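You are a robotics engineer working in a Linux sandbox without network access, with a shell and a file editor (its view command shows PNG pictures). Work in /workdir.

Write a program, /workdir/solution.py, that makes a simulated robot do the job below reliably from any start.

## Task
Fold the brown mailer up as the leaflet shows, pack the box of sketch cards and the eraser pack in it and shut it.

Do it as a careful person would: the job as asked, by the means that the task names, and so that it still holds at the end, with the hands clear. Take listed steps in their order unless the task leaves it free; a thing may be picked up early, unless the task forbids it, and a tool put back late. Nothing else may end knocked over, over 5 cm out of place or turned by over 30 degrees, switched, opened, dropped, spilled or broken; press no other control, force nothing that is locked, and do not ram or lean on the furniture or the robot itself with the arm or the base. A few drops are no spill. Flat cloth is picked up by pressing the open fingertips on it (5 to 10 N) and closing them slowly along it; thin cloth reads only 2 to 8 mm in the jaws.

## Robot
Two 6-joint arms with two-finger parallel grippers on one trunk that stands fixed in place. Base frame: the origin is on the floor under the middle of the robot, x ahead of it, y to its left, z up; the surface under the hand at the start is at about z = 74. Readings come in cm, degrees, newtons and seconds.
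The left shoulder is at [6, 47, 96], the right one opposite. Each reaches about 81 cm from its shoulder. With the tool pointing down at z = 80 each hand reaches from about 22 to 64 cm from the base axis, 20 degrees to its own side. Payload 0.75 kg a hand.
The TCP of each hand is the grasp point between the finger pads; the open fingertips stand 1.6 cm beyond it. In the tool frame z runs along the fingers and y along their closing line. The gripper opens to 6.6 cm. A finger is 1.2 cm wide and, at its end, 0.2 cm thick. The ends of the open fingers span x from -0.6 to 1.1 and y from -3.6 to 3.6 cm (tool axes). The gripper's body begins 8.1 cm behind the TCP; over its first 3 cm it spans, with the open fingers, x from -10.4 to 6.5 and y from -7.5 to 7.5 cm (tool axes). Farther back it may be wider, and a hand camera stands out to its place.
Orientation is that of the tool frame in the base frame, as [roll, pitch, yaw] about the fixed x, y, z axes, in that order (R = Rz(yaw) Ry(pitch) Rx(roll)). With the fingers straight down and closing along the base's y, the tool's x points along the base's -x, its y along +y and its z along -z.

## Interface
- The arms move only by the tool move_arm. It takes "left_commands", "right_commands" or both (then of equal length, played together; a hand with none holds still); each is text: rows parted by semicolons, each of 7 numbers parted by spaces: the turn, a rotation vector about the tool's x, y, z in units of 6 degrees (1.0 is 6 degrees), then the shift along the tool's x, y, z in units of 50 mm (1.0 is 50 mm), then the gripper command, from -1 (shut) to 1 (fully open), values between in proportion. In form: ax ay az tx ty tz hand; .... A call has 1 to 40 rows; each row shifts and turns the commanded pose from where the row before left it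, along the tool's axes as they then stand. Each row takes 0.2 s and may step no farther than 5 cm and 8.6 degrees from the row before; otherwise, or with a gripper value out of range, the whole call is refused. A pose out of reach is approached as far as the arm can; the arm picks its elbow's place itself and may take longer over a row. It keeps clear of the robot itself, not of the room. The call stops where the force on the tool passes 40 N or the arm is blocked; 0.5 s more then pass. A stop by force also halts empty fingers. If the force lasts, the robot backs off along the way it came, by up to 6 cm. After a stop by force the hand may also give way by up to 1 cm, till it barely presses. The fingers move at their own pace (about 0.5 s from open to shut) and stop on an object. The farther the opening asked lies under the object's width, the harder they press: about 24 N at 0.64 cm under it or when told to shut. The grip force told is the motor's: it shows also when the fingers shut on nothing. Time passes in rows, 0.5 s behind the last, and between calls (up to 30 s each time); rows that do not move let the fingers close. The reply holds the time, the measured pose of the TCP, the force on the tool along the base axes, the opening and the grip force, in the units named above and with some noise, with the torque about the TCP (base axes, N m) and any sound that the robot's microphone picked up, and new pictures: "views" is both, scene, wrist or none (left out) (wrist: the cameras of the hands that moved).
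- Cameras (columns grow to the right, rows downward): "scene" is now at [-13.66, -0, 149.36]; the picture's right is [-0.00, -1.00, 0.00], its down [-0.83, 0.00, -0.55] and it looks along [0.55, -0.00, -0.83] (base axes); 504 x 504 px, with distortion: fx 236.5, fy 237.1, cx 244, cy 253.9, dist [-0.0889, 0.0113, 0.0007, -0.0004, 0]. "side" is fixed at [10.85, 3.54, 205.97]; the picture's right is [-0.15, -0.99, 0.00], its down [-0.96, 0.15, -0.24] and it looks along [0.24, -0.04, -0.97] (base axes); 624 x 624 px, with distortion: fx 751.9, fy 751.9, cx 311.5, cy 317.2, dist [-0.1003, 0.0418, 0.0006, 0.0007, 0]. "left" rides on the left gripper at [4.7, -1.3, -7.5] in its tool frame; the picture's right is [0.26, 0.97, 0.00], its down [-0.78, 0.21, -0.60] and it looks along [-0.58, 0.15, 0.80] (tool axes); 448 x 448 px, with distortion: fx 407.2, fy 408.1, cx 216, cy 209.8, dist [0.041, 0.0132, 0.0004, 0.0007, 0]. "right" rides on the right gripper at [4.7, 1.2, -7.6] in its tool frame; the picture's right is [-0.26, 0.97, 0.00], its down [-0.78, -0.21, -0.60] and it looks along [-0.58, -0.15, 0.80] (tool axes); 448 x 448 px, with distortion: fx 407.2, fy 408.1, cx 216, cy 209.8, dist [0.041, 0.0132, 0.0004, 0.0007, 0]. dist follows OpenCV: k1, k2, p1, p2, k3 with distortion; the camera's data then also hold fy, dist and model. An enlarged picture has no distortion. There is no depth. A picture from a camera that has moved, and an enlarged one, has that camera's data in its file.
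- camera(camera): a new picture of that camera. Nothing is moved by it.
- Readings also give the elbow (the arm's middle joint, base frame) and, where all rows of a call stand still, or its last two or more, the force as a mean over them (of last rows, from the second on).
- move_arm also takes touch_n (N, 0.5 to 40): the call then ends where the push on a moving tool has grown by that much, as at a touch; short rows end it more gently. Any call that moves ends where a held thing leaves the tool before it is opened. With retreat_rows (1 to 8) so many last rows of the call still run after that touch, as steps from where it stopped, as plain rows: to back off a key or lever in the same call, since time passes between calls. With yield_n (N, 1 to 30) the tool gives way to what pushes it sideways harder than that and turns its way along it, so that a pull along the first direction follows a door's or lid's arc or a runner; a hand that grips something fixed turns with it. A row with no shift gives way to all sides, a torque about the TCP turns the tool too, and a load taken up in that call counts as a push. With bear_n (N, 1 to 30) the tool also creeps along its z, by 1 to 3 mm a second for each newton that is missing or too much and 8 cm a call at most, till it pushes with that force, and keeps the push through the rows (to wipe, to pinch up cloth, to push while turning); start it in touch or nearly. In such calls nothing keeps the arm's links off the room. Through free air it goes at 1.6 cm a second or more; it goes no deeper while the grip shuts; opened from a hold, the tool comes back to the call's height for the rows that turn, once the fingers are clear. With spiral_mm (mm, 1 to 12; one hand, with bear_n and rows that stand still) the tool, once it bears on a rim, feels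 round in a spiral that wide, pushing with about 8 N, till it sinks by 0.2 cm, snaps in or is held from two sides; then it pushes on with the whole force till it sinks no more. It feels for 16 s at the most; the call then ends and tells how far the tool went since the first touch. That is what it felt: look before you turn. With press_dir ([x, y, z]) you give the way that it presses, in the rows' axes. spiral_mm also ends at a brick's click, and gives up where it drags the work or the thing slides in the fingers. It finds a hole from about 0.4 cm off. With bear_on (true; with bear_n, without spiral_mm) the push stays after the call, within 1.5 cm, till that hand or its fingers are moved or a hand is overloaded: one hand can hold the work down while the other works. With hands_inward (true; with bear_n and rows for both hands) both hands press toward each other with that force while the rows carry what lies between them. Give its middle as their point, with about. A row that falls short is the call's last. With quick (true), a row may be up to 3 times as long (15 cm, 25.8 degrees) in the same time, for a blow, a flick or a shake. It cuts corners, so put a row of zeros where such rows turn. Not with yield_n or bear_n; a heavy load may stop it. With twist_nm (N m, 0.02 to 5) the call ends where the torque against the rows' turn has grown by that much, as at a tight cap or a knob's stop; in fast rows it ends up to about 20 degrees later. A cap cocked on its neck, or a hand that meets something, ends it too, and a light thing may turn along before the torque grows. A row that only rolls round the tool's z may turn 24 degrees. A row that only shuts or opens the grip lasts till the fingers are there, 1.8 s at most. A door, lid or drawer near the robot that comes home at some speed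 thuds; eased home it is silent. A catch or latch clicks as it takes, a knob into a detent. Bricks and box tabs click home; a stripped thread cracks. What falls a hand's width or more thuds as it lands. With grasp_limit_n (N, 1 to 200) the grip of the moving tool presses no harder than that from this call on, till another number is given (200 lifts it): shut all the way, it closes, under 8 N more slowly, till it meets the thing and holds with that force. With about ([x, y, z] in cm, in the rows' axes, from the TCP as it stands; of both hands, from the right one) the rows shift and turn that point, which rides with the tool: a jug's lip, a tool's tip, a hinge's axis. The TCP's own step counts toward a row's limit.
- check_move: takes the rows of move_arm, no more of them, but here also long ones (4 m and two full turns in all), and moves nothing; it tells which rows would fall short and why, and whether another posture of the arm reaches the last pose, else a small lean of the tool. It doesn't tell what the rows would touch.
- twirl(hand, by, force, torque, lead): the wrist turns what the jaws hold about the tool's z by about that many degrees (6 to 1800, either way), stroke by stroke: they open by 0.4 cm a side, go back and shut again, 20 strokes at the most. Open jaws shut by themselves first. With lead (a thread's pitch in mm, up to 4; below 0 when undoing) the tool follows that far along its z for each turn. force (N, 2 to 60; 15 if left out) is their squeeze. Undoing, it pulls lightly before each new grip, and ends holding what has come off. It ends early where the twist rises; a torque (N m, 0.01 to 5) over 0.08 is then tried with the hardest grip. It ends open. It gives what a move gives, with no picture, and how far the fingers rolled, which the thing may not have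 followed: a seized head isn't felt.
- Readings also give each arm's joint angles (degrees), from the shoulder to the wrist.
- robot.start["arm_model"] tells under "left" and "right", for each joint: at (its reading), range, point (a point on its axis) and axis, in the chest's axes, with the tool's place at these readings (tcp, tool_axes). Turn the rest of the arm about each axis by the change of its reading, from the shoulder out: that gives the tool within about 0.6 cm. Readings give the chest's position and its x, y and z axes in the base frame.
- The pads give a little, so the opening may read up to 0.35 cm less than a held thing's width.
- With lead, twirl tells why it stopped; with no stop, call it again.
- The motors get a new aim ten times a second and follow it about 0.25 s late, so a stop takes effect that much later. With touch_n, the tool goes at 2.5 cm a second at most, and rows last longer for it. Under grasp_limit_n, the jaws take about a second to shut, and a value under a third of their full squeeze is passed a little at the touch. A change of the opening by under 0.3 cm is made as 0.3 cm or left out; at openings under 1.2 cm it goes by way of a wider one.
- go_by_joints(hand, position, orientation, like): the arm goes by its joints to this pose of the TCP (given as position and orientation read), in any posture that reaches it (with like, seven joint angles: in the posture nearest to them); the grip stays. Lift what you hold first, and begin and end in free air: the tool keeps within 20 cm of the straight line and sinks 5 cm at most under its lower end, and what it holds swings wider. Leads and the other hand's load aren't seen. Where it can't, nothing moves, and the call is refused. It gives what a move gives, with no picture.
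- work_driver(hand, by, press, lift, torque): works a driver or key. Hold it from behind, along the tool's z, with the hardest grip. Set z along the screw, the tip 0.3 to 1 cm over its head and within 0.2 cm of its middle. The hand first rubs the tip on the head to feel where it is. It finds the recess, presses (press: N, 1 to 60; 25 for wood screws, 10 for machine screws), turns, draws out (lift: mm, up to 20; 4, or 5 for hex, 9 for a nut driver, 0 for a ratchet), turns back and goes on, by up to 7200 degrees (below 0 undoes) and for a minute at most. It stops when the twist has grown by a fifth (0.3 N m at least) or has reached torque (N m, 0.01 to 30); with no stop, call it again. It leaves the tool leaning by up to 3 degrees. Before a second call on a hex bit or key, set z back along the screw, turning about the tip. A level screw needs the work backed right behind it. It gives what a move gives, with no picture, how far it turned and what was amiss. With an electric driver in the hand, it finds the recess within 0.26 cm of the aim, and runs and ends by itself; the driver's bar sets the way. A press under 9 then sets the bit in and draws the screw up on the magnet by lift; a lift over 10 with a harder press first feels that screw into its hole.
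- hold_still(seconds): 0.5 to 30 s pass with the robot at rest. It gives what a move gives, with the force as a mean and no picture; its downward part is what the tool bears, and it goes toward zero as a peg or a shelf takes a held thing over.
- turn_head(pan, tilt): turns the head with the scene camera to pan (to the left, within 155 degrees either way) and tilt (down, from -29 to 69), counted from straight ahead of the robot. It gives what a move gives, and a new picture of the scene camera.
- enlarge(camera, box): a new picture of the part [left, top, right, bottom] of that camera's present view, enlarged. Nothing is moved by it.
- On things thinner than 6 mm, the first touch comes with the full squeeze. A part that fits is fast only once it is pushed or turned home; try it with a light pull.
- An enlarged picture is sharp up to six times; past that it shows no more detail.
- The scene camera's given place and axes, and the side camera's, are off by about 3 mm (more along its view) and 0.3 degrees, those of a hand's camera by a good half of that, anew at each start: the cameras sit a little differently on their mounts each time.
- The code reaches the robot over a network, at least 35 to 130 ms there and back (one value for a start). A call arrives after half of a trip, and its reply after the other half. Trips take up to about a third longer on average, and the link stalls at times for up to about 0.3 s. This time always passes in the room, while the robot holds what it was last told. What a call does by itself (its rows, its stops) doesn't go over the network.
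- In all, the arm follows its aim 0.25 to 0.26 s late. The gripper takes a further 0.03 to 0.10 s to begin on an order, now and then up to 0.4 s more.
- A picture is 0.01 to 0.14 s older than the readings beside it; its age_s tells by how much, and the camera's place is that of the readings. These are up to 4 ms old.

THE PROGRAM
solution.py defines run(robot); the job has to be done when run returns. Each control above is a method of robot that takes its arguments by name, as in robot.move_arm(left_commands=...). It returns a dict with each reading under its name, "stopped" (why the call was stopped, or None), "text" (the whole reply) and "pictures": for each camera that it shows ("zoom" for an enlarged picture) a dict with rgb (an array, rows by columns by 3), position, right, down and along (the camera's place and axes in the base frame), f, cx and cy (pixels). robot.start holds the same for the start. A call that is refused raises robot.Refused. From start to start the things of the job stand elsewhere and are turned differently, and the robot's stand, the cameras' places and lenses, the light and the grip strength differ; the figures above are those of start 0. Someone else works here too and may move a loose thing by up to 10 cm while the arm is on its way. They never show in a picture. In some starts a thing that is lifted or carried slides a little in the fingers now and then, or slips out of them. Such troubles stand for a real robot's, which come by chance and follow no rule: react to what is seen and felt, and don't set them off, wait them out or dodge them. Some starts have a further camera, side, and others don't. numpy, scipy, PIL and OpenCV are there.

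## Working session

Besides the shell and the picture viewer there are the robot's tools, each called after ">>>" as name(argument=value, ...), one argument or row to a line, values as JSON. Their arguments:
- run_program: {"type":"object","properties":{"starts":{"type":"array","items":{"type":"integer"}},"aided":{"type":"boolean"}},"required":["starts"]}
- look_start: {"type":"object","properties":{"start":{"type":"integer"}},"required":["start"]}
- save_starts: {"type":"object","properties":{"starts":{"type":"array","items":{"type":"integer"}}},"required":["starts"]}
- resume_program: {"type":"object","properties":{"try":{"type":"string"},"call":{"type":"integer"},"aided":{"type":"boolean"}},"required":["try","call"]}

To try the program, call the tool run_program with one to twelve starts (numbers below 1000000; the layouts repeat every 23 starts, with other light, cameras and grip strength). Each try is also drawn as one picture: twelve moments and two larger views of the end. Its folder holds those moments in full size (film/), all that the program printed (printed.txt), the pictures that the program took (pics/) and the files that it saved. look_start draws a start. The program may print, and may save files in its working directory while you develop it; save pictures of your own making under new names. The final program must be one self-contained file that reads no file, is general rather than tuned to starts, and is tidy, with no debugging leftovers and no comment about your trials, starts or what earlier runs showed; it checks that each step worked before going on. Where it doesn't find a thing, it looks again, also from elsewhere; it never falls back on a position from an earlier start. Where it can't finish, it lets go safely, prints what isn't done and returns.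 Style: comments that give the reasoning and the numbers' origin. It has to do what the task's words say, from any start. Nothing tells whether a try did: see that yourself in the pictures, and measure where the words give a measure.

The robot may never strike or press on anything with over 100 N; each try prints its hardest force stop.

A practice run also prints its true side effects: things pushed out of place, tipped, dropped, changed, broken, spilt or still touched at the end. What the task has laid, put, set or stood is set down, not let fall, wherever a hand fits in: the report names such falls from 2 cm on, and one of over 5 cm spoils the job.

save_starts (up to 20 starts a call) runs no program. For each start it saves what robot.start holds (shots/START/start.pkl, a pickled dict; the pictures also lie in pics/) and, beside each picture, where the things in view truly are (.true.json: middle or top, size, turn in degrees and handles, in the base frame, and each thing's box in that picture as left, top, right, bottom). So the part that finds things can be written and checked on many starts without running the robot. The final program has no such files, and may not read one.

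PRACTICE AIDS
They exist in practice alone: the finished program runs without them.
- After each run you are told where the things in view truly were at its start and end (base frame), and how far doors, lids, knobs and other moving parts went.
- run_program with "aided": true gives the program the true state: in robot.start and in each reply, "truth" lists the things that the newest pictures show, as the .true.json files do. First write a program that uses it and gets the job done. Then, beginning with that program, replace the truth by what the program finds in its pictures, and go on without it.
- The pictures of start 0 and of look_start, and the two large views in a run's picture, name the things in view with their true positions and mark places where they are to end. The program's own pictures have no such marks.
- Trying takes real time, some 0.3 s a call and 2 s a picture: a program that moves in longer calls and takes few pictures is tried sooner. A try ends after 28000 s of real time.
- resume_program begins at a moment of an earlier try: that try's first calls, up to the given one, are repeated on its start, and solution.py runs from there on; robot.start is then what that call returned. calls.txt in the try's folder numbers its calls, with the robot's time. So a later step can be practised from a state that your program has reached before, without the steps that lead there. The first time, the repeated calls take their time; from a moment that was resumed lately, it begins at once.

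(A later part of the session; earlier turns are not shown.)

```bash
cd /workdir; cat src/e_setup.py src/f_sight.py src/j_job.py
```

```text
# ---------------------------------------------------------------------------
# Getting about, and calibrating on the flat blank
# ---------------------------------------------------------------------------

TABLE = 74.0


class Setup:
    def __init__(self, robot):
        self.robot = robot
        self.arms = Arms(robot)
        self.M = None                   # the mailer's pose
        self.angles = {name: 0.0 for name in PANELS if name != "floor"}     # its creases' angles
        self.head_fix = np.eye(4)       # the scene camera's true pose in the frame of its given one
        self.watched = None             # the last picture of the thing that a hand is to go for

    def place(self, side, u, v, w, R):
        """A hand pose in the mailer's frame; v counts toward the given side."""
        return self.M @ pose([u, side * v, w], R)

    def along(self, side, u, v, w):
        """A vector in the mailer's frame; v counts toward the given side."""
        return self.M[:3, :3] @ [u, side * v, w]

    def parked(self, side):
        """Here a hand hides nothing of the work from the scene camera."""
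        return pose([32, side * 27, 104], aim(side, 10, 0, -60))

    def park(self, *sides):
        self.arms.move({s: self.arms[s].swing(self.parked(s)) for s in sides or SIDES})

    def leave(self, ways, **options):
        """Go by some waypoints to the parking places, without turning the hands further."""
        self.arms.move({s: way + [pose(self.parked(s)[:3, 3], way[-1][:3, :3])] for s, way in ways.items()}, **options)

    def come(self, ways, opening):
        """Turn each hand at its parking place, then go through its waypoints, which lie in free air."""
        turns = {s: self.arms[s].swing(pose(self.parked(s)[:3, 3], ways[s][0][:3, :3])) for s in ways}
        count = max(map(len, turns.values()))
        self.arms.move({s: turns[s] + turns[s][-1:] * (count - len(turns[s])) + ways[s] for s in ways},
                       grip={s: opening for s in ways}, free=True)
        self.expect_at(*ways)
        self.expect_unmoved()

    def expect_at(self, *sides, within=1.0):
        for s in sides:
            if norm(self.arms[s].lag) > within:
                raise Trouble("the %s hand did not get where it was meant to" % NAME[s])

    def pinch(self, *sides):
        """Shut the fingers on a panel; it reads a little thinner than it is."""
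        self.arms.move({}, grip={s: 0 for s in sides}, rest=2)
        self.expect_card(*sides)

    def expect_card(self, *sides):
        if not all(0.1 < self.arms[s].width < 0.6 for s in sides):
            raise Trouble("a hand has no hold of the board")

    def hold(self, side, T, opening=0.0, force=14):
        """Hold the mailer down with the fingertips at T."""
        self.come({side: [shifted(T, 9 * Z), shifted(T, 1.2 * Z)]}, opening)
        self.arms.move({side: [T, T]}, push={side: [0 * Z, -force * Z]}, speed=0.6)
        self.expect_at(side)

    def unhold(self, side):
        T = self.arms[side].goal
        self.leave({side: [T, shifted(T, 1.2 * Z), shifted(T, 8 * Z - 3 * T[:3, 2])]}, push={side: 0 * Z})

    def withdraw(self):
        """After a mishap: stop pushing, let go, back out and park; a hand that holds the mailer down goes last."""
        self.arms.carrying = False
        for s in sorted(SIDES, key=lambda s: norm(self.arms[s].push)):
            hand = self.arms[s]
            if norm(hand.now[:3, 3] - self.parked(s)[:3, 3]) < 3:
                continue
            T = hand.now
            out = T @ pose(-6 * Z)
            for way in ([T, T], [out], [shifted(out, max(0, 94 - out[2, 3]) * Z)]):
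                with contextlib.suppress(Trouble):
                    self.arms.move({s: way}, push={s: 0 * Z}, speed=1.2, grasp_limit_n=200,
                                   grip={s: [hand.opening] * (len(way) - 1) + [min(OPEN, hand.width + 1.0 * (len(way) > 1))]})
            with contextlib.suppress(Trouble):
                self.leave({s: [hand.goal]})
        self.park()
        self.arms.settle()

    def zoom(self, point, half):
        """An enlarged scene picture that spans half cm to each side of a point."""
        Q = apply(inv(self.head.given), point)
        x, y = self.head.pixels(Q)
        d = half / Q[2] * self.head.f[0]
        x, y = np.clip([x, y], d, self.head.size - d)
        reply = self.robot.enlarge(camera="scene", box=[int(round(n)) for n in (x - d, y - d, x + d, y + d)])
        view = View(reply["pictures"]["zoom"])
        view.pose = view.given @ self.head_fix
        return view

    def hand_view(self, side, reply=None):
        hand = self.arms[side]
        reply = reply or self.robot.camera(camera=hand.name)
        view = View(reply["pictures"][hand.name])
        view.q, view.on_hand = hand.q_read, inv(hand.reading) @ view.given
        view.pose = hand.now @ view.on_hand @ hand.mount
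        return view

    def begin(self):
        self.arms.move({s: pose(np.maximum(self.arms[s].now[:3, 3], [-99, -99, 100]), self.arms[s].now[:3, :3])
                        for s in SIDES}, grip={s: OPEN for s in SIDES})
        self.park()
        self.head = View(self.robot.turn_head(pan=0, tilt=54)["pictures"]["scene"])

    def find_blank(self):
        rough = seek_blank(self.zoom([42, 0, TABLE], 42), TABLE)
        if rough is None:
            raise Trouble("the flat mailer was not found")
        view = self.zoom(apply(rough, [7, 0, 0]), 25)
        C, edges = fit_blank(view, inv(view.pose) @ rough, slide=15)
        P, px, n = edges
        fit = least_squares(lambda x: ((view.project(apply(flat_pose(x[0], x[1], TABLE, x[2]), P)) - px) * n).sum(1),
                            [rough[0, 3], rough[1, 3], yaw_of(rough)], loss="cauchy")
        self.M = flat_pose(fit.x[0], fit.x[1], TABLE, fit.x[2])
        return view, edges

    def calibrate(self):
        scene, scene_edges = self.find_blank()
        shots = []
        middle = self.M[:3, 3]
        for s in SIDES:
            for u, v, height, out, back, spin in ((2, 9, 21, 8, -5, 25), (4, 6, 15, 32, -12, -25), (1, 5, 22, 5, 0, -55),
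                                                  (0, 6, 12, 15, -22, -95), (-2, 8, 17, 20, 8, -140), (2, 9, 14, 5, 20, -100)):
                R = aim(s, out, back, spin)
                look = R @ [-0.58, 0, 0.8]
                target = middle + [u, s * v, 0]
                target[1] = s * max(s * target[1], 3)
                tip = target + look * (height + 8) / look[2] - R @ [4.7, 0, -9.1]
                tip[0] = np.clip(tip[0], 26, 44)
                tip[1] = s * np.clip(s * tip[1], 0, 20)
                view = self.hand_view(s, self.arms.move({s: pose(tip, R)}, free=True, views="wrist"))
                C, edges = fit_blank(view, inv(view.pose) @ self.M, slide=70)
                if len(edges[0]) > 80:
                    shots.append((s, view, edges))
            self.park(s)

        def misses(x):
            M = flat_pose(*x[:2], TABLE, x[2])
            out = []
            for s, view, (P, px, n) in shots + [(0, scene, scene_edges)]:
                if s:
                    k = 9 if s == LEFT else 21
                    camera = self.arms[s].forward(view.q + x[k:k + 6]) @ view.on_hand @ nudge(x[k + 6:k + 12])
                else:
                    camera = view.given @ nudge(x[3:9])
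                out.append(((view.pixels(apply(inv(camera) @ M, P[::2])) - px[::2]) * n[::2]).sum(1) * 0.3)
            spread = np.r_[.3, .3, .6, .3, .3, .3, np.tile([1, .3, .3, 3, 3, 3, .15, .15, .4, .2, .2, .2], 2)]
            return np.concatenate(out + [x[3:] / spread])

        x = np.r_[self.M[:2, 3], yaw_of(self.M), np.zeros(30)]
        x = least_squares(misses, x, max_nfev=12).x
        fit = least_squares(misses, x, loss="soft_l1", max_nfev=12)
        x = fit.x
        self.M, self.head_fix = flat_pose(*x[:2], TABLE, x[2]), nudge(x[3:9])
        for s, k in ((LEFT, 9), (RIGHT, 21)):
            self.arms[s].offsets, self.arms[s].mount = x[k:k + 6], nudge(x[k + 6:k + 12])


class Item:
    def __init__(self, name, size, side, waits, goes):
        self.name, self.size, self.side = name, np.array(size), side
        self.waits, self.goes = waits, goes
        self.pose = None

    def corners(self):
        return np.array([(a, b, c) for a in (-0.5, 0.5) for b in (-0.5, 0.5) for c in (0, 1)]) * self.size


ITEMS = (Item("the box of sketch cards", (9.2, 5.6, 1.8), RIGHT, (50, -38, -25), (0.35, -2.4)),
         Item("the eraser pack", (5.6, 4.0, 1.8), LEFT, (27.5, 33, 80), (0.35, 3.4)))


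class Sight(Setup):
    def expect_unmoved(self):
        pass



    def free_width(self):
        """How far to the left the table is clear of the wooden easel that stands beside the work."""
        view = self.zoom([44, 12, TABLE], 30)
        low, high = warmth_levels(view)
        x_range, y_range, scale = (40, 57), (15, 45), 4
        wood = (from_above(view, view.warm, TABLE, x_range, y_range, scale) > low + 0.75 * (high - low)).astype(np.uint8)
        for panel in PANELS.values():
            px = (apply(self.M, lift(panel.outline, 0))[:, :2] - [x_range[0], y_range[0]])[:, ::-1] * scale
            cv2.fillPoly(wood, [px.astype(np.int32)], 0)
        columns = np.flatnonzero(cv2.erode(wood, np.ones((7, 7))).any(0))
        return y_range[0] + (columns[0] - 3) / scale if len(columns) else y_range[1]
# ---------------------------------------------------------------------------
# The job, in the leaflet's order
# ---------------------------------------------------------------------------

WORK_X = 39.5           # here the hands clear both the robot's plate and the easel


class Job(Lid):
    def until(self, done, step, what, creases=(), tries=4):
        """Repeat a step till a new look shows it done; creases are those that it may have moved."""
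        for _ in range(tries):
            if done():
                return
            try:
                step()
            except Trouble as trouble:
                print("%s: %s" % (what, trouble))
                self.withdraw()
            self.look(creases)
        if not done():
            raise Trouble(what)

    def station(self, x):
        return flat_pose(x, self.lane, TABLE, 0)

    def bring(self, x):
        """Get the mailer square to the robot and x cm before it, where both hands have room."""
        def there():
            return norm(self.M[:3, 3] - goal[:3, 3]) < 1.6 and abs(yaw_of(self.M)) < 4.5

        goal = self.station(x)
        self.until(there, lambda: (self.tow if self.angles["front"] > 60 else self.drag)(goal),
                   "bringing the mailer before the robot", tries=5)

    def clear_away(self, item):
        def waits():
            A, B = item.pose, self.waiting_place(item)
            return norm(A[:2, 3] - B[:2, 3]) < 3 and abs(A[:3, 0] @ B[:3, 0]) > cos(25)

        def step():
            try:
                self.set_aside(item, item.pose)
            finally:
                item.pose = None

        def done():
            item.pose = self.find(item) if item.pose is None else item.pose
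            return waits()

        item.pose = None
        self.until(done, step, "setting %s aside" % item.name, tries=6)

    def stand_wall(self, name, x, then):
        def step():
            self.bring(x if self.angles[name] < 50 or abs(self.M[0, 3] - then) > 2 else then)
            if self.angles[name] >= 55:
                return self.set_wall(name, self.station(then))
            if self.angles[name] < 6:
                self.pry_ear(RIGHT, name)
            self.raise_wall(RIGHT, name)

        self.until(lambda: self.angles[name] > 85, step, "standing the %s wall up" % name,
                   [name] + [(name + " ear", s) for s in SIDES], tries=7)

    def fold_ears(self, side):
        def open_ears():
            return [name for name in END if self.angles[name + " ear", side] < 78]

        def step():
            self.bring(WORK_X)
            self.hold_floor(-side)
            for name in open_ears():
                self.fold_ear(side, name)
            self.unhold(-side)

        self.until(lambda: not open_ears(), step, "folding the %s ears in" % NAME[side],
                   [(name + " ear", side) for name in END])

    def lock_side(self, side):
        def locked():
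            return self.angles["outer", side] > 84 and self.angles["rim", side] + self.angles["inner", side] > 170

        def step():
            self.bring(WORK_X)
            (self.lift_side if self.angles["outer", side] < 27 else self.roll_side)(side)

        self.until(locked, step, "rolling the %s wall in" % NAME[side],
                   [(name, side) for name in ("outer", "rim", "inner")], tries=7)

    def pack_item(self, item):
        def packed():
            item.pose = self.find(item)
            u, v, _ = apply(inv(self.M) @ item.pose, item.corners()).T
            return np.abs(v).max() < 8.0 and -5.3 < u.min() and u.max() < 6.2      # clear of wings and flap

        def step():
            self.bring(WORK_X)
            plan = self.packing_plan(item, item.pose)
            if plan is None:
                return self.set_aside(item, item.pose)
            self.pack(item, item.pose, plan)

        self.until(packed, step, "packing %s" % item.name, tries=7)

    def shut(self):
        def wings_held():
            return self.angles["lid"] > 18 and min(self.angles["wing", s] for s in SIDES) > 70

        def step():
            if wings_held():
                self.tuck_in(RIGHT)
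            elif self.angles["tuck"] < 35:
                self.bring(WORK_X)
                self.bend_flap(RIGHT)
            else:
                self.wings_in(flat_pose(48, 0, TABLE, 0))

        self.until(lambda: self.angles["lid"] > 86 and self.angles["tuck"] > 80, step, "shutting the lid",
                   ["lid", "tuck"] + [("wing", s) for s in SIDES], tries=9)

    def prepare(self):
        self.begin()
        self.calibrate()
        # The work stays on the robot's middle line, or right of it where the easel and the cup stand near.
        self.width = self.free_width()
        self.lane = float(np.clip(self.width - 34, -5.5, 0))
        self.first_x = float(np.clip(self.M[0, 3] + 1, 32.5, 34))       # the flat lid must stop short of the leaflet

    def stages(self):
        return ([self.prepare] + [partial(self.clear_away, item) for item in ITEMS]
                + [lambda: self.stand_wall("back", self.first_x, 35.5), lambda: self.stand_wall("front", WORK_X, WORK_X)]
                + [partial(step, s) for step in (self.fold_ears, self.lock_side) for s in SIDES]
                + [partial(self.pack_item, item) for item in ITEMS] + [self.shut])
```

```bash
cd /workdir; cat src/g_fold.py
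```

```text
# ---------------------------------------------------------------------------
# Folding the tray. A crease springs back to about 0.6 of the angle at which it
# was held for 12 s, so whatever is to stay upright is first bent far beyond.
# Poses are worked out for the left side and mirrored for the right.
# ---------------------------------------------------------------------------

SET_TIME = 14           # seconds for which a crease is held
END = {"front": -1, "back": 1}      # the sign of u at each of these walls


def blend(x, table):
    """Interpolate the rows of a table by its first column."""
    table = np.array(table, float)
    return [np.interp(x, table[:, 0], column) for column in table[:, 1:].T]


def steps(a, b, size=10):
    return list(np.linspace(a, b, int(np.ceil(abs(b - a) / size)) + 1))


def edgewise(end, swivel):
    """A hand that pinches a flat panel from its left edge; the wrist swivels toward the given end."""
    return turn(Z, -end * swivel) @ np.array([[end, 0, 0], [0, 0, -1], [0, end, 0]])


class Fold(Sight):
    def drag(self, goal):
        """Slide the mailer to the pose goal, with a hand pressed on each of the flat side walls."""
        u = 4 if self.angles["back"] < 10 else 0       # under the blank's middle, or clear of the lid
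        track = [between(self.M, goal, f) for f in (0, 0.25, 0.5, 0.75, 1)]
        ways = {s: [pose(apply(M, [u, s * 13, CARD]), aim(s, 18, 0, 0)) for M in track] for s in SIDES}
        self.come({s: [shifted(ways[s][0], 8 * Z), shifted(ways[s][0], Z)] for s in SIDES}, 0)
        self.arms.move({s: ways[s][:1] * 2 for s in SIDES}, push={s: [0 * Z, -7 * Z] for s in SIDES}, speed=0.5)
        ends = {s: ways[s][-1][:3, 3] - self.arms[s].lag for s in SIDES}
        self.arms.move({s: ways[s][1:] for s in SIDES}, speed=0.8)
        for _ in range(2):          # friction holds the soft arms back
            miss = {s: np.clip(ends[s] - self.arms[s].now[:3, 3], -1.5, 1.5) * [1, 1, 0] for s in SIDES}
            if max(map(norm, miss.values())) > 0.3:
                self.arms.move({s: shifted(self.arms[s].goal, miss[s]) for s in SIDES}, speed=0.3)
        slack = {s: shifted(self.arms[s].goal, -self.arms[s].lag * [1, 1, 0]) for s in SIDES}
        self.leave({s: [T, T, shifted(T, Z), shifted(T, 8 * Z)] for s, T in slack.items()},
                   push={s: [-7 * Z, 0 * Z] for s in SIDES})
        self.M = goal

    def tow(self, goal):
        """Slide the mailer to the pose goal by its upright front wall."""
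        side = LEFT if self.M[1, 3] > goal[1, 3] else RIGHT
        grip = pose([-HALF_U - 3.0 * cos(self.angles["front"]), side * 2.5, 3.0], aim(side, 10, 0, 90))
        self.come({side: [shifted(self.M @ grip, 8 * Z), shifted(self.M @ grip, 3.5 * Z)]}, 3.0)
        self.arms.move({side: self.M @ grip}, speed=1)
        self.pinch(side)
        self.arms.move({side: [between(self.M, goal, f) @ grip for f in (0.25, 0.5, 0.75, 1)]}, speed=0.6, rest=1)
        self.arms.move({}, grip={side: 3.0}, rest=1)
        self.leave({side: [shifted(goal @ grip, 8 * Z)]})
        self.M = goal

    def pry_ear(self, side, name):
        """Raise a flat ear by the friction of a fingertip on its cut edge; it stays some millimetres up."""
        opening, force, top, outward = 4.2, 3.5, 36, self.along(side, 0, 1, 0)

        def at(angle, beyond=0.0):
            tip = apply(about([0, EAR_V, CARD / 2], turn(X, angle)), [END[name] * 8.0, 14.42 + beyond, 0.0])
            return finger(self.place(side, *tip, aim(side, 10 - 0.7 * angle, 0, 0)), opening, outward)

        self.hold(-side, self.place(-side, END[name] * 8.3, 6, CARD, aim(-side, 25, 0, -90)), 3.0)
        self.come({side: [shifted(at(0, 0.6), 8 * Z), shifted(at(0, 0.6), Z)]}, opening)
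        self.arms.move({side: [at(0, 0.6), at(0, 0.6), at(0), at(0)]}, speed=0.3,
                       push={side: [0 * Z, -2 * Z, -2 * Z, -force * outward]})
        angles = steps(0, top, 4)
        self.arms.move({side: [at(a) for a in angles]}, speed=0.25,
                       push={side: [self.along(side, 0, -force * cos(a), -force * sin(a)) for a in angles]})
        self.arms.move({side: [at(top), at(top, 1.0)]}, push={side: 0 * Z}, speed=0.5)
        self.leave({side: [shifted(at(top, 1.5), 6 * Z)]})
        self.unhold(-side)

    def raise_wall(self, side, name):
        """Get a finger under the ear that is pried up, pinch it, and swing the front or back wall up by it."""
        end, ear, first, peak = END[name], (name + " ear", LEFT), max(0, self.angles[name]), 135
        grasp = [3.7, 1.6]              # the fingertips' distance from the wall's crease and from the ear's

        def bend(wall):
            """The ear's angle that keeps the hand above the table."""
            return np.interp(wall, (30, 60, 90, 150), (29, 17, 2, -28))

        @noted(self, lambda wall: {name: wall, (ear[0], side): bend(wall)})
        def at(wall):
            F = panel_frames({name: wall, ear: bend(wall)})[ear]
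            tip = [end * (HALF_U + grasp[0]), EAR_V + grasp[1], CARD / 2]
            return self.M @ mirrored(side, F @ pose(tip, edgewise(end, 36)))

        @noted(self, lambda wall, angle, *more: {name: max(wall, first), (ear[0], side): angle})
        def scoop(wall, angle, u, depth, opening, under=0.0):
            tip = folded(ear, {name: max(wall, first), ear: angle}, end * u, EAR_V + depth, -CARD / 2 - under)
            tip = apply(self.M, np.maximum(tip, [-99, 0, 0.3]) * [1, side, 1])
            return finger(pose(tip, at(taken)[:3, :3]), opening, -Z)

        def load(wall):
            return 2.5 * self.along(side, -end * sin(wall), 0, cos(wall))

        taken = max(30, first)
        holder = (-1, 0, CARD, aim(-side, 0, -30, 0)) if name == "back" else (-1, 1, CARD, aim(-side, 0, -17, 180))
        self.hold(-side, self.place(-side, *holder), OPEN)
        start = scoop(0, 0, 8.4, 6.3, 3.5, 0.5)
        self.come({side: [shifted(start, 8 * Z), shifted(start, 0.8 * Z)]}, 3.5)
        self.arms.move({side: [start, scoop(0, 0, 8.4, 4.6, 3.5, 0.5), scoop(0, 20, 8.5, 4.3, 3.5, 0.3),
                               scoop(0, 36, 8.7, 4.0, 3.5, 0.1), scoop(0, 38, 9.6, 1.6, 3.5, 0.1),
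                               scoop(4, 36, 9.6, 1.6, 2.2), scoop(16, 33, 9.6, 1.6, 1.5),
                               scoop(30, 30, 9.6, 1.6, 1.3), at(taken)]},
                       grip={side: [3.5] * 5 + [2.2, 1.5, 1.3, 0]},
                       push={side: [0 * Z] * 5 + [load(0), load(taken)]}, speed=0.4, rest=2)
        self.expect_card(side)
        for a, b in ((taken, max(taken, 55)), (max(taken, 55), 90)):
            self.arms.move({side: [at(w) for w in steps(a, b)]}, push={side: [load(w) for w in steps(a, b)]}, speed=0.6)
            # The ear slips in the fingers while it lines up with them.
            u, v, w = apply(inv(self.M), self.arms[side].now[:3, 3]) * [end, side, 1] - [HALF_U, EAR_V, CARD / 2]
            grasp[:] = u * cos(b) + w * sin(b), v / cos(bend(b))
        self.expect_card(side)
        self.arms.move({side: at(90)}, push={side: -3 * Z})
        self.unhold(-side)
        self.arms.move({side: [at(w) for w in steps(90, peak)]}, speed=0.6)
        self.robot.hold_still(seconds=5)
        self.arms.move({side: [at(w) for w in steps(peak, 75)]}, speed=0.6)
        self.arms.move({side: [at(75)] * 2}, push={side: 0 * Z}, grip={side: [0, 3.5]}, rest=1)
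        self.leave({side: [at(75) @ pose(-8 * Z)]})
        self.angles[name], self.angles[ear[0], side] = 72, 0

    def set_wall(self, name, goal):
        """Bend a raised wall far over by both its ears, so that it stays upright; slide the mailer to goal with it."""
        end, ear, first, peak = END[name], (name + " ear", LEFT), self.angles[name], 161
        bent, least = {s: self.angles[ear[0], s] for s in SIDES}, np.interp(first, (60, 90), (15, -10))

        def bend(side, wall):
            """The ears turn back as the wall goes down, which keeps the wrists above the table."""
            return np.interp(wall, (min(first, 95), 120, 160), (np.clip(bent[side], least, 15), -26, -44))

        @noted(self, lambda side, wall: {name: wall, **{(ear[0], s): bend(s, wall) for s in SIDES}})
        def at(side, wall):
            F = panel_frames({name: wall, ear: bend(side, wall)})[ear]
            return self.M @ mirrored(side, F @ pose([end * (HALF_U + 3.7), EAR_V + 1.3, CARD / 2], edgewise(end, 33)))

        def swing(a, b):
            self.arms.move({s: [at(s, w) for w in steps(a, b)] for s in SIDES}, speed=0.6,
                           push={s: [-np.interp(w, (85, 110, 150), (0, 3, 6)) * Z for w in steps(a, b)] for s in SIDES})

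        self.come({s: [shifted(at(s, first) @ pose(-7 * Z), 5 * Z), at(s, first) @ pose(-6 * Z)] for s in SIDES}, 3.8)
        self.arms.move({s: at(s, first) for s in SIDES}, speed=1.2)
        self.pinch(*SIDES)
        start, ways = self.M, []
        for f in (0.25, 0.5, 0.75, 1):
            self.M = between(start, goal, f)
            ways.append({s: at(s, first) for s in SIDES})
        self.arms.move({s: [way[s] for way in ways] for s in SIDES}, speed=0.7)
        swing(first, peak)
        self.robot.hold_still(seconds=SET_TIME)
        swing(peak, 92)
        self.arms.move({}, grip={s: 3.5 for s in SIDES}, push={s: 0 * Z for s in SIDES}, rest=2)
        self.leave({s: [at(s, 92) @ pose(-7 * Z)] for s in SIDES})
        self.angles.update({name: 91, **{(ear[0], s): -15 for s in SIDES}})

    def hold_floor(self, side):
        self.hold(side, self.place(side, -1.7, 3.2, CARD, aim(side, 22, -8, 90)))

    def fold_ear(self, side, name):
        """Sweep an ear round with one finger and pinch it flat against its wall; it springs back to a right angle."""
        end, ear, wall = END[name], (name + " ear", LEFT), self.angles[name]

        def gap(bend):
            return np.interp(bend, (90, 120, 150), (4.4, 3.6, 2.3))

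        @noted(self, lambda bend: {(ear[0], side): max(bend, 0)})
        def at(bend):
            height, radius, lean = blend(bend, ((60, 1.5, 4.0, 45), (140, 2.9, 2.8, 59 if name == "back" else 45)))
            tip = folded(ear, {name: wall, ear: bend}, end * (HALF_U + height), EAR_V + radius, -CARD)
            R = turn(Y, end * (90 - wall)) @ aim(LEFT, lean, 0, -90)
            return self.M @ mirrored(side, finger(pose(tip, R), gap(bend), -end * X))

        def sweep(a, b):
            bends = steps(a, b, 15)
            self.arms.move({side: [at(b) for b in bends]}, grip={side: [gap(b) for b in bends]}, speed=0.8)

        first = min(self.angles[ear[0], side], 60) - 25
        self.come({side: [shifted(at(first) @ pose(-6 * Z), 5 * Z), at(first) @ pose(-5 * Z)]}, gap(0))
        sweep(first, 90)
        self.expect_at(side, within=1.8)
        sweep(90, 150)
        self.expect_at(side, within=1.5)
        self.arms.move({}, grip={side: 0}, rest=3)
        sweep(150, 75)
        self.leave({side: [at(75) @ pose(-9 * Z)]})
        self.angles[ear[0], side] = 92

    def lift_side(self, side):
        """Bend a side wall up, so that it stays well clear of the table.

        The other hand tilts the blank by its front wall, to let a finger in under the edge.
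        """
        other, opening, top = -side, 3.5, 85

        @noted(self, lambda angle, *more: {("outer", side): angle})
        def at(angle, beyond=0.0):
            radius, lean = blend(angle, ((0, 9.9, 42), (40, 8.8, 40), (85, 8.5, 25)))
            tip = [-3.2, HALF_V + (radius + beyond) * cos(angle), max(0.4, radius * sin(angle))]
            return finger(self.place(side, *tip, aim(side, lean, 0, 0)), opening, -Z)

        wall = self.place(other, -HALF_U - 2.7 * cos(self.angles["front"]), 2.5, 2.8, aim(other, 10, 0, 90))
        tilted = shifted(about(wall[:3, 3], turn(self.along(side, side, 0, 0), 3)) @ wall, 1.5 * Z)
        self.come({other: [shifted(wall, 8 * Z), shifted(wall, 3.5 * Z)],
                   side: [shifted(at(0, 2.6), 8 * Z), shifted(at(0, 2.6), 2 * Z)]}, opening)
        self.arms.move({other: wall, side: at(0, 2.6)}, speed=1)
        self.pinch(other)
        self.arms.move({other: tilted}, speed=0.4)
        self.arms.move({side: at(0)}, speed=0.5)
        self.arms.move({side: [at(10), at(20)], other: wall}, push={other: [0 * Z, -6 * Z]}, speed=0.5)
        self.arms.move({side: [at(a) for a in steps(20, top)]}, speed=0.8)
        self.arms.move({side: [at(a) for a in steps(top, 30)] + [at(30) @ pose(-5 * Z)]}, speed=1.5)
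        self.arms.move({}, grip={other: opening}, push={other: 0 * Z}, rest=1)
        self.leave({s: [shifted(self.arms[s].goal, 8 * Z)] for s in SIDES})
        self.angles["outer", side] = 37

    def roll_side(self, side):
        """Stand a side wall up, roll its inner half over the ears and pinch it till its tabs click in.

        The upper finger leads the inner wall round; from half way the lower one holds the outer wall upright.
        """
        def creases(wall, roll, side=LEFT):
            rim = np.interp(roll, (0, 20, 113, 180), (0, 11, 99, 95))       # the rim's crease gives first
            return {("outer", side): wall, ("rim", side): rim, ("inner", side): roll - rim}

        def touch(wall, roll):
            return folded(("inner", LEFT), creases(wall, roll), -2.4, 15.3 + 4.1, -CARD)

        @noted(self, lambda wall, roll, *more: creases(wall, roll, side))
        def at(wall, roll, lean, twist, opening):
            T = pose(touch(wall, roll), aim(LEFT, lean, 0, twist - 180))
            return self.M @ mirrored(side, finger(T, opening, Z - Y))

        def rocked(lean):
            return self.place(side, -2.4, 8.97, 1.3, aim(side, lean, 0, 180))

        first = min(self.angles["outer", side], 60) - 12
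        way = [(a, *blend(a, ((first, 0, 50, 85, 1.3), (first + 20, 15, 48, 75, 1.3), (90, 20, 36, 40, 6.0))))
               for a in steps(first, 90)]
        for roll in steps(35, 165, 13):
            _, v, w = touch(90, roll)
            lean = np.clip(np.degrees(np.arctan2(w - 3.2, 9.5 - v)), 0, 30)
            twist = np.interp(lean, (15, 30), (0, 24))
            way.append((90, roll, lean, twist, 6.0 if roll < 75 else min(6.2, (9.5 - v) / cos(lean) / cos(twist))))
        start = at(*way[0])
        self.hold_floor(-side)
        self.come({side: [shifted(start, self.along(side, 0, 5, 8)), shifted(start, self.along(side, 0, 4, 0))]}, 1.3)
        for part in (way[:-11], way[-11:-6], way[-6:-3], way[-3:]):
            # The lower finger has to rub down the outer wall, against about 7 N.
            self.arms.move({side: [at(*p) for p in part]}, grip={side: [p[-1] for p in part]}, speed=0.6,
                           push={side: [-np.interp(p[1], (90, 135), (0, 7)) * Z for p in part]})
            self.expect_at(side, within=3)
        self.arms.move({side: rocked(-3)}, grip={side: 2.0}, push={side: 0 * Z}, speed=0.4)
        # The tabs drag on the floor on their way to the slots: rocking the pinch with a light lift gets them on.
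        for _ in range(3):
            self.arms.move({}, grip={side: 0}, rest=1)
            self.arms.move({side: rocked(5)}, push={side: 2 * Z}, speed=0.25, rest=2)
            if self.arms[side].width < 1.2:         # two walls with an ear between them
                break
            self.arms.move({side: rocked(-3)}, grip={side: self.arms[side].width + 0.3}, push={side: 0 * Z}, speed=0.4)
        self.arms.move({side: rocked(-6)}, push={side: -6 * Z}, speed=0.25, rest=2)
        self.arms.move({side: rocked(0)}, grip={side: 1.6}, push={side: 0 * Z}, rest=2)
        self.arms.move({}, grip={side: 3}, rest=1)
        self.leave({side: [rocked(0) @ pose(-10 * Z)]})
        self.unhold(-side)
        self.angles.update({("outer", side): 89.5, ("rim", side): 84, ("inner", side): 95})
```

```bash
cd /workdir; cat src/h_pack.py src/i_lid.py
```

```text
# ---------------------------------------------------------------------------
# Moving the two things that are to be packed
# ---------------------------------------------------------------------------

# The outermost corners of a hand, from its fingertips: the fingers' rail, the two cameras and the wrist.
BODY = np.array([(x, y * way, z) for way in SIDES for x, y, z in (
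    (1.9, 7.5, -8.9), (-1.9, 7.5, -8.9), (-10.5, 2.2, -11.2), (-11.7, 2.2, -13.7), (6.4, 2.4, -9.8), (0, 3.8, -22))])
REACH = 58.5                            # from a shoulder to its wrist, which lies 21.55 behind the fingertips
PLATE_X, PLATE_TOP = 18.3, 82.2         # the front edge of the plate that the arms stand on


def item_grip(yaw, lean):
    """The hand's pose in the frame of a thing on the table; it takes it 0.8 cm above the table."""
    return pose([0, 0, 0.8], turn(Z, yaw) @ aim(LEFT, 0, lean, 180))


PACKING_LEAN = -14      # keeps the hand's camera off the open lid
CARRY = 1.2             # things travel so low that a slip does no harm


class Pack(Fold):
    def leeway(self, side, poses):
        """How well a hand can follow the poses: the least of its margins, each about in cm."""
        hand = self.arms[side]
        q = hand.posture(poses[0])
        least = np.inf
        for T in poses:
            q = hand.inverse(T, q)
            P = apply(T, BODY)
            u, v, w = apply(inv(self.M), P).T
            height = 22 if self.angles["back"] > 10 else 0
            least = min(least, np.minimum(q - hand.limits[:, 0], hand.limits[:, 1] - q).min() / 4, q[4] / 4 - 1,
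                        REACH + 1.5 - norm(apply(T, [0, 0, -21.55]) - hand.points[1]),
                        P[:, 2].min() - TABLE - 1,
                        np.maximum(P[:, 0] - PLATE_X, P[:, 2] - PLATE_TOP).min() + 0.8,
                        np.hypot(P[:, 0] - 6, np.abs(P[:, 1]) - 47).min() - 8,       # the arms' own feet
                        np.maximum.reduce([np.abs(u - 5.9) - 2, np.abs(v) - 13, w - height]).min())     # the open lid
        return least

    def intrusion(self, T):
        """How far the hand at T stands out toward the leaflet behind the work and the easel to its left."""
        P = apply(T, BODY)
        near_easel = P[(P[:, 0] > 47) & (P[:, 0] < 61) & (P[:, 2] < 92), 1]
        return max(0, P[:, 0].max() - max(62, T[0, 3] + 4)) + max(0, near_easel.max(initial=0) - (self.width - 2))

    def carry_way(self, A, B, yaw):
        """A thing's poses from A to B, turning by yaw on the way; the turn comes late, away from where it lay."""
        return [flat_pose(*(A[:2, 3] + (B[:2, 3] - A[:2, 3]) * min(1, 1.4 * f)), TABLE + CARRY,
                          yaw_of(A) + yaw * max(0, (f - 0.3) / 0.7))
                for f in np.linspace(0, 1, int(abs(yaw) / 20) + 5)]

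    def plan(self, item, A, B, grips, slews=(0,)):
        """The best grip and way to take a thing from A to B, either end ahead or slewed; None if there is none."""
        best = (np.inf, None)
        for yaw, lean in grips:
            G = item_grip(yaw, lean)
            if self.leeway(item.side, [A @ G]) < 1.5:
                continue
            for slew in slews:
                least = (yaw_of(B) + slew - yaw_of(A) + 90) % 180 - 90
                for turned in (least, least - 180, least + 180):
                    way = self.carry_way(A, B, turned)
                    cost = abs(turned) / 60 + abs(lean) / 10 + abs(slew) / 4 + 0.5 * (yaw % 180 > 0) \
                        + max(self.intrusion(W @ G) for W in way)
                    if len(slews) == 1 and (way[-1] @ G)[:3, 0] @ B[:3, 0] < 0:
                        continue            # for packing, the hand has to arrive the one way round
                    if cost < best[0]:
                        margin = self.leeway(item.side, [W @ G for W in way])
                        cost += 3 * max(0, 3.5 - margin)
                        if margin > 1.5 and cost < best[0]:
                            best = cost, (G, way)
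        return best[1]

    def pick(self, item, A, G):
        side, T = item.side, A @ G
        width = item.size[1] if abs(G[1, 1]) > 0.5 else item.size[0]
        self.come({side: [shifted(T, 9 * Z), shifted(T, 3 * Z)]}, OPEN)
        self.arms.move({side: T}, speed=0.8, rest=1)
        if self.arms[side].lag[2] < -0.5:
            raise Trouble("a finger came down on %s" % item.name)
        self.arms.move({}, grip={side: 0}, grasp_limit_n=12)        # light cartons: half the full squeeze
        if abs(self.arms[side].width - width) > 0.45:
            raise Trouble("%s was not gripped" % item.name)
        self.arms.carrying = True

    def expect_held(self, item, width):
        if abs(self.arms[item.side].width - width) > 0.45:
            raise Trouble("%s slipped out of the fingers" % item.name)

    def put(self, item, T, spare=OPEN):
        """Set a held thing down with the hand at T, and go."""
        side = item.side
        self.arms.move({side: [T, T]}, push={side: [0 * Z, -2 * Z]}, speed=0.5, rest=1)
        self.arms.carrying = False
        self.arms.move({}, grip={side: min(OPEN, self.arms[side].width + spare)}, push={side: 0 * Z},
                       grasp_limit_n=200, rest=2)
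        self.leave({side: [T @ pose(-2.5 * Z), T @ pose(-11 * Z)]})

    def waiting_place(self, item):
        """Where a thing is out of the way of the blank and the hands, and handy for packing."""
        x, y, yaw = item.waits
        outline = np.vstack([apply(self.M @ F, lift(PANELS[name].outline, 0))
                             for name, F in panel_frames(self.angles).items()])
        beside = item.side * outline[np.abs(outline[:, 0] - x) < 8, 1]
        return flat_pose(x, item.side * max(item.side * (y + self.lane), beside.max(initial=0) + 5.5), TABLE, yaw)

    def set_aside(self, item, A):
        grips = [(yaw, lean) for yaw in range(0, 360, 90 if item.size[0] < 6 else 180) for lean in (0, -15, 15, -30, 30, 42)]
        plan = self.plan(item, A, self.waiting_place(item), grips, (0, 45, -45, 90))
        if plan is None:
            raise Trouble("%s is out of reach" % item.name)
        G, way = plan
        self.pick(item, A, G)
        self.arms.move({item.side: [W @ G for W in way]}, speed=2)
        self.put(item, shifted(way[-1] @ G, -CARRY * Z))

    def packing_plan(self, item, A):
        beside = self.M @ pose([-2, item.side * 17, 0])
        return self.plan(item, A, beside, [(0, PACKING_LEAN), (180, PACKING_LEAN)])

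    def pack(self, item, A, plan):
        """Carry a thing low to the side of the tray, over its wall, and down to its floor."""
        side, (G, way) = item.side, plan
        beside = way[-1] @ G
        inside = self.M @ pose([*item.goes, CARD]) @ item_grip(0, PACKING_LEAN)
        over = [shifted(beside, (6.7 - CARRY) * Z), shifted(inside, 6.5 * Z), shifted(inside, 5.8 * Z)]
        self.pick(item, A, G)
        width = self.arms[side].width
        self.arms.move({side: [W @ G for W in way]}, speed=2)
        self.expect_held(item, width)
        self.arms.move({side: over + [shifted(inside, 1.5 * Z)]}, speed=1.3)
        self.expect_held(item, width)
        if self.arms[side].lag[2] < -1.3:           # it has come down on a wall
            self.arms.move({side: over[::-1] + [beside]}, speed=1.5)
            self.put(item, shifted(beside, -CARRY * Z))
            raise Trouble("%s did not go in" % item.name)
        self.put(item, inside, spare=0.7)           # the open fingers have little room between the walls


# ---------------------------------------------------------------------------
# Shutting the lid. Wings and tuck flap are bent no more than needed, since it
# is their spring against the walls that keeps the lid down.
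# ---------------------------------------------------------------------------

TUCK_U = 22.65          # the tuck flap's crease in the flat blank
RIM_TOP = 5.6


class Lid(Pack):
    def hold_rim(self, side, u, v):
        """Hold the box down on a side wall; the fingers come in from outside, past the wing."""
        T = self.place(side, u, v, RIM_TOP, aim(side, 20, -3, 90))
        self.come({side: [shifted(T, self.along(side, 0, 4, 6)), shifted(T, self.along(side, 0, 1, 1))]}, 0)
        self.arms.move({side: [shifted(T, 0.6 * Z), T, T]}, push={side: [0 * Z, 0 * Z, -15 * Z]}, speed=0.5)
        self.expect_at(side)

    def bend_flap(self, side):
        """Pinch the tuck flap by its end and turn it in."""
        first, peak = self.angles["tuck"], 118

        @noted(self, lambda bend: {"tuck": bend})
        def at(bend):
            F = panel_frames({**self.angles, "tuck": bend})["tuck"]
            return self.M @ mirrored(side, F @ pose([TUCK_U + 2.5, 6.0, CARD / 2], edgewise(1, 35)))

        self.hold_rim(-side, -2, 8.95)
        self.come({side: [at(first) @ pose(-7 * Z), at(first) @ pose(-4 * Z)]}, 3.5)
        self.arms.move({side: at(first)}, speed=1.2)
        self.pinch(side)
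        self.arms.move({side: [at(b) for b in steps(first, peak) + steps(peak, 58)]}, speed=0.8)
        self.arms.move({}, grip={side: 3}, rest=1)
        self.leave({side: [at(58) @ pose(-7 * Z)]})
        self.unhold(-side)
        self.angles["tuck"] = 57

    def wings_in(self, goal):
        """Pinch both wings, turn them in and lower the lid by them, till the side walls keep them in."""
        wing, lid, low = ("wing", LEFT), self.angles["lid"], 58
        bent = {s: self.angles["wing", s] for s in SIDES}

        @noted(self, lambda side, bend, lid: {("wing", side): bend, "lid": lid})
        def at(side, bend, lid):
            tip = folded(wing, {**self.angles, "lid": lid, wing: bend}, 18.7, WING_V + 3.0)
            F = panel_frames({**self.angles, "lid": lid, wing: min(bend, 85)})[wing]      # the hands must not meet
            return self.M @ mirrored(side, pose(tip, F[:3, :3] @ edgewise(-1, -53 - 0.25 * lid)))

        self.come({s: [at(s, bent[s], lid) @ pose(-7 * Z), at(s, bent[s], lid) @ pose(-4 * Z)] for s in SIDES}, 3.5)
        self.arms.move({s: at(s, bent[s], lid) for s in SIDES}, speed=1.2)
        self.pinch(*SIDES)
        self.M = goal           # the wrists need room between the box and the robot
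        self.arms.move({s: at(s, bent[s], 0) for s in SIDES}, speed=0.6)
        self.arms.move({s: [at(s, bent[s] + (92 - bent[s]) * f, 0) for f in steps(0, 1, 0.1)] for s in SIDES}, speed=0.6)
        self.expect_card(*SIDES)
        lids = steps(0, low)
        loads = [-np.interp(a, (0, 20, 50), (0, 2, 4)) * self.along(LEFT, cos(a + 22), 0, sin(a + 22)) for a in lids]
        self.arms.move({s: [at(s, 92, a) for a in lids] for s in SIDES}, push={s: loads for s in SIDES}, speed=0.6)
        self.robot.hold_still(seconds=SET_TIME)
        self.arms.move({}, push={s: 0 * Z for s in SIDES})
        self.arms.move({}, grip={s: 1.6 for s in SIDES}, rest=1)
        out = {s: at(s, 92, low) @ pose(-3.5 * Z) for s in SIDES}
        self.leave({s: [out[s], shifted(out[s], self.along(s, 0, 6, 2))] for s in SIDES})
        self.angles.update({"lid": 30, "tuck": 48, **{("wing", s): 79 for s in SIDES}})

    def tuck_in(self, side):
        """Take the corner between lid and flap in the fingers, steer the flap behind the front wall and press down.

        The flap's tip passes the wall's top at a lid angle of 67 degrees, and has to be bent by 101 then.
        """
        lid, bend = self.angles["lid"], self.angles["tuck"]
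        level = max(52, lid)            # here the flap still swings clear of the wall

        def spots(lid, bend, radius):
            angles = {**self.angles, "lid": lid, "tuck": bend}
            return folded("lid", angles, TUCK_U - 3, 2, -CARD / 2), folded("tuck", angles, TUCK_U + radius, 2, -CARD / 2)

        def gap(*state):
            return min(6.2, norm(np.subtract(*spots(*state))))

        def leaning(lean):
            return turn(Y, lean) @ aim(LEFT, np.interp(lean, (-25, 0), (14, 24)), 0, -90)

        @noted(self, lambda lid, bend, radius: {"lid": lid, "tuck": bend})
        def at(*state):
            A, B = spots(*state)
            lean = min(np.interp(state[0], (30, 52), (-6, 4)), np.degrees(np.arctan2(B[2] - A[2], A[0] - B[0])))
            return self.M @ mirrored(side, finger(pose(B, leaning(lean)), gap(*state), -X))

        @noted(self, lambda lid, lean: {"lid": lid, "tuck": 95})
        def on_lid(lid, lean):
            return self.M @ mirrored(side, finger(pose(spots(lid, 90, 3)[0], leaning(lean)), 5.5, X))

        def go(states, inward, down):
            self.arms.move({side: [at(*p) for p in states]}, grip={side: [gap(*p) for p in states]},
                           push={side: self.along(side, inward, 0, -down)}, speed=0.5)
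            self.expect_at(side, within=2)

        start = at(lid, bend, 1.2)
        self.come({side: [shifted(start, 3.5 * Z), shifted(start, 1.2 * Z)]}, gap(lid, bend, 1.2))
        self.arms.move({side: [start, start]}, push={side: [0 * Z, -3 * Z]}, speed=0.5)
        go([(a, bend + 25, 1.2) for a in steps(lid, level, 7)], 0, 3)
        self.angles.update({"lid": level, **{("wing", s): 88 for s in SIDES}})
        self.hold_rim(-side, -0.5, 9.15)
        go([(level, bend + 22, 2.4), (level, bend + 22, 3.4)], 0, 2)
        go([(level, b, 3.4) for b in steps(bend + 22, 115, 8)], 1.8, 2)
        go([(a, 114, 3.4) for a in steps(level, 64, 5)], 1, 3.5)
        go([(a, 112, 3.4) for a in steps(64, 74, 4)], 0, 5.5)
        self.arms.move({side: on_lid(73, -22)}, grip={side: 5.5}, speed=0.5)
        self.arms.move({side: [on_lid(80, -15), on_lid(90, -12)]}, push={side: [-5 * Z, -9 * Z]}, speed=0.4, rest=2)
        self.expect_at(side, within=1.3)
        self.robot.hold_still(seconds=SET_TIME)
        self.unhold(-side)
        self.unhold(side)
        self.angles.update({"lid": 90, "tuck": 90})
```

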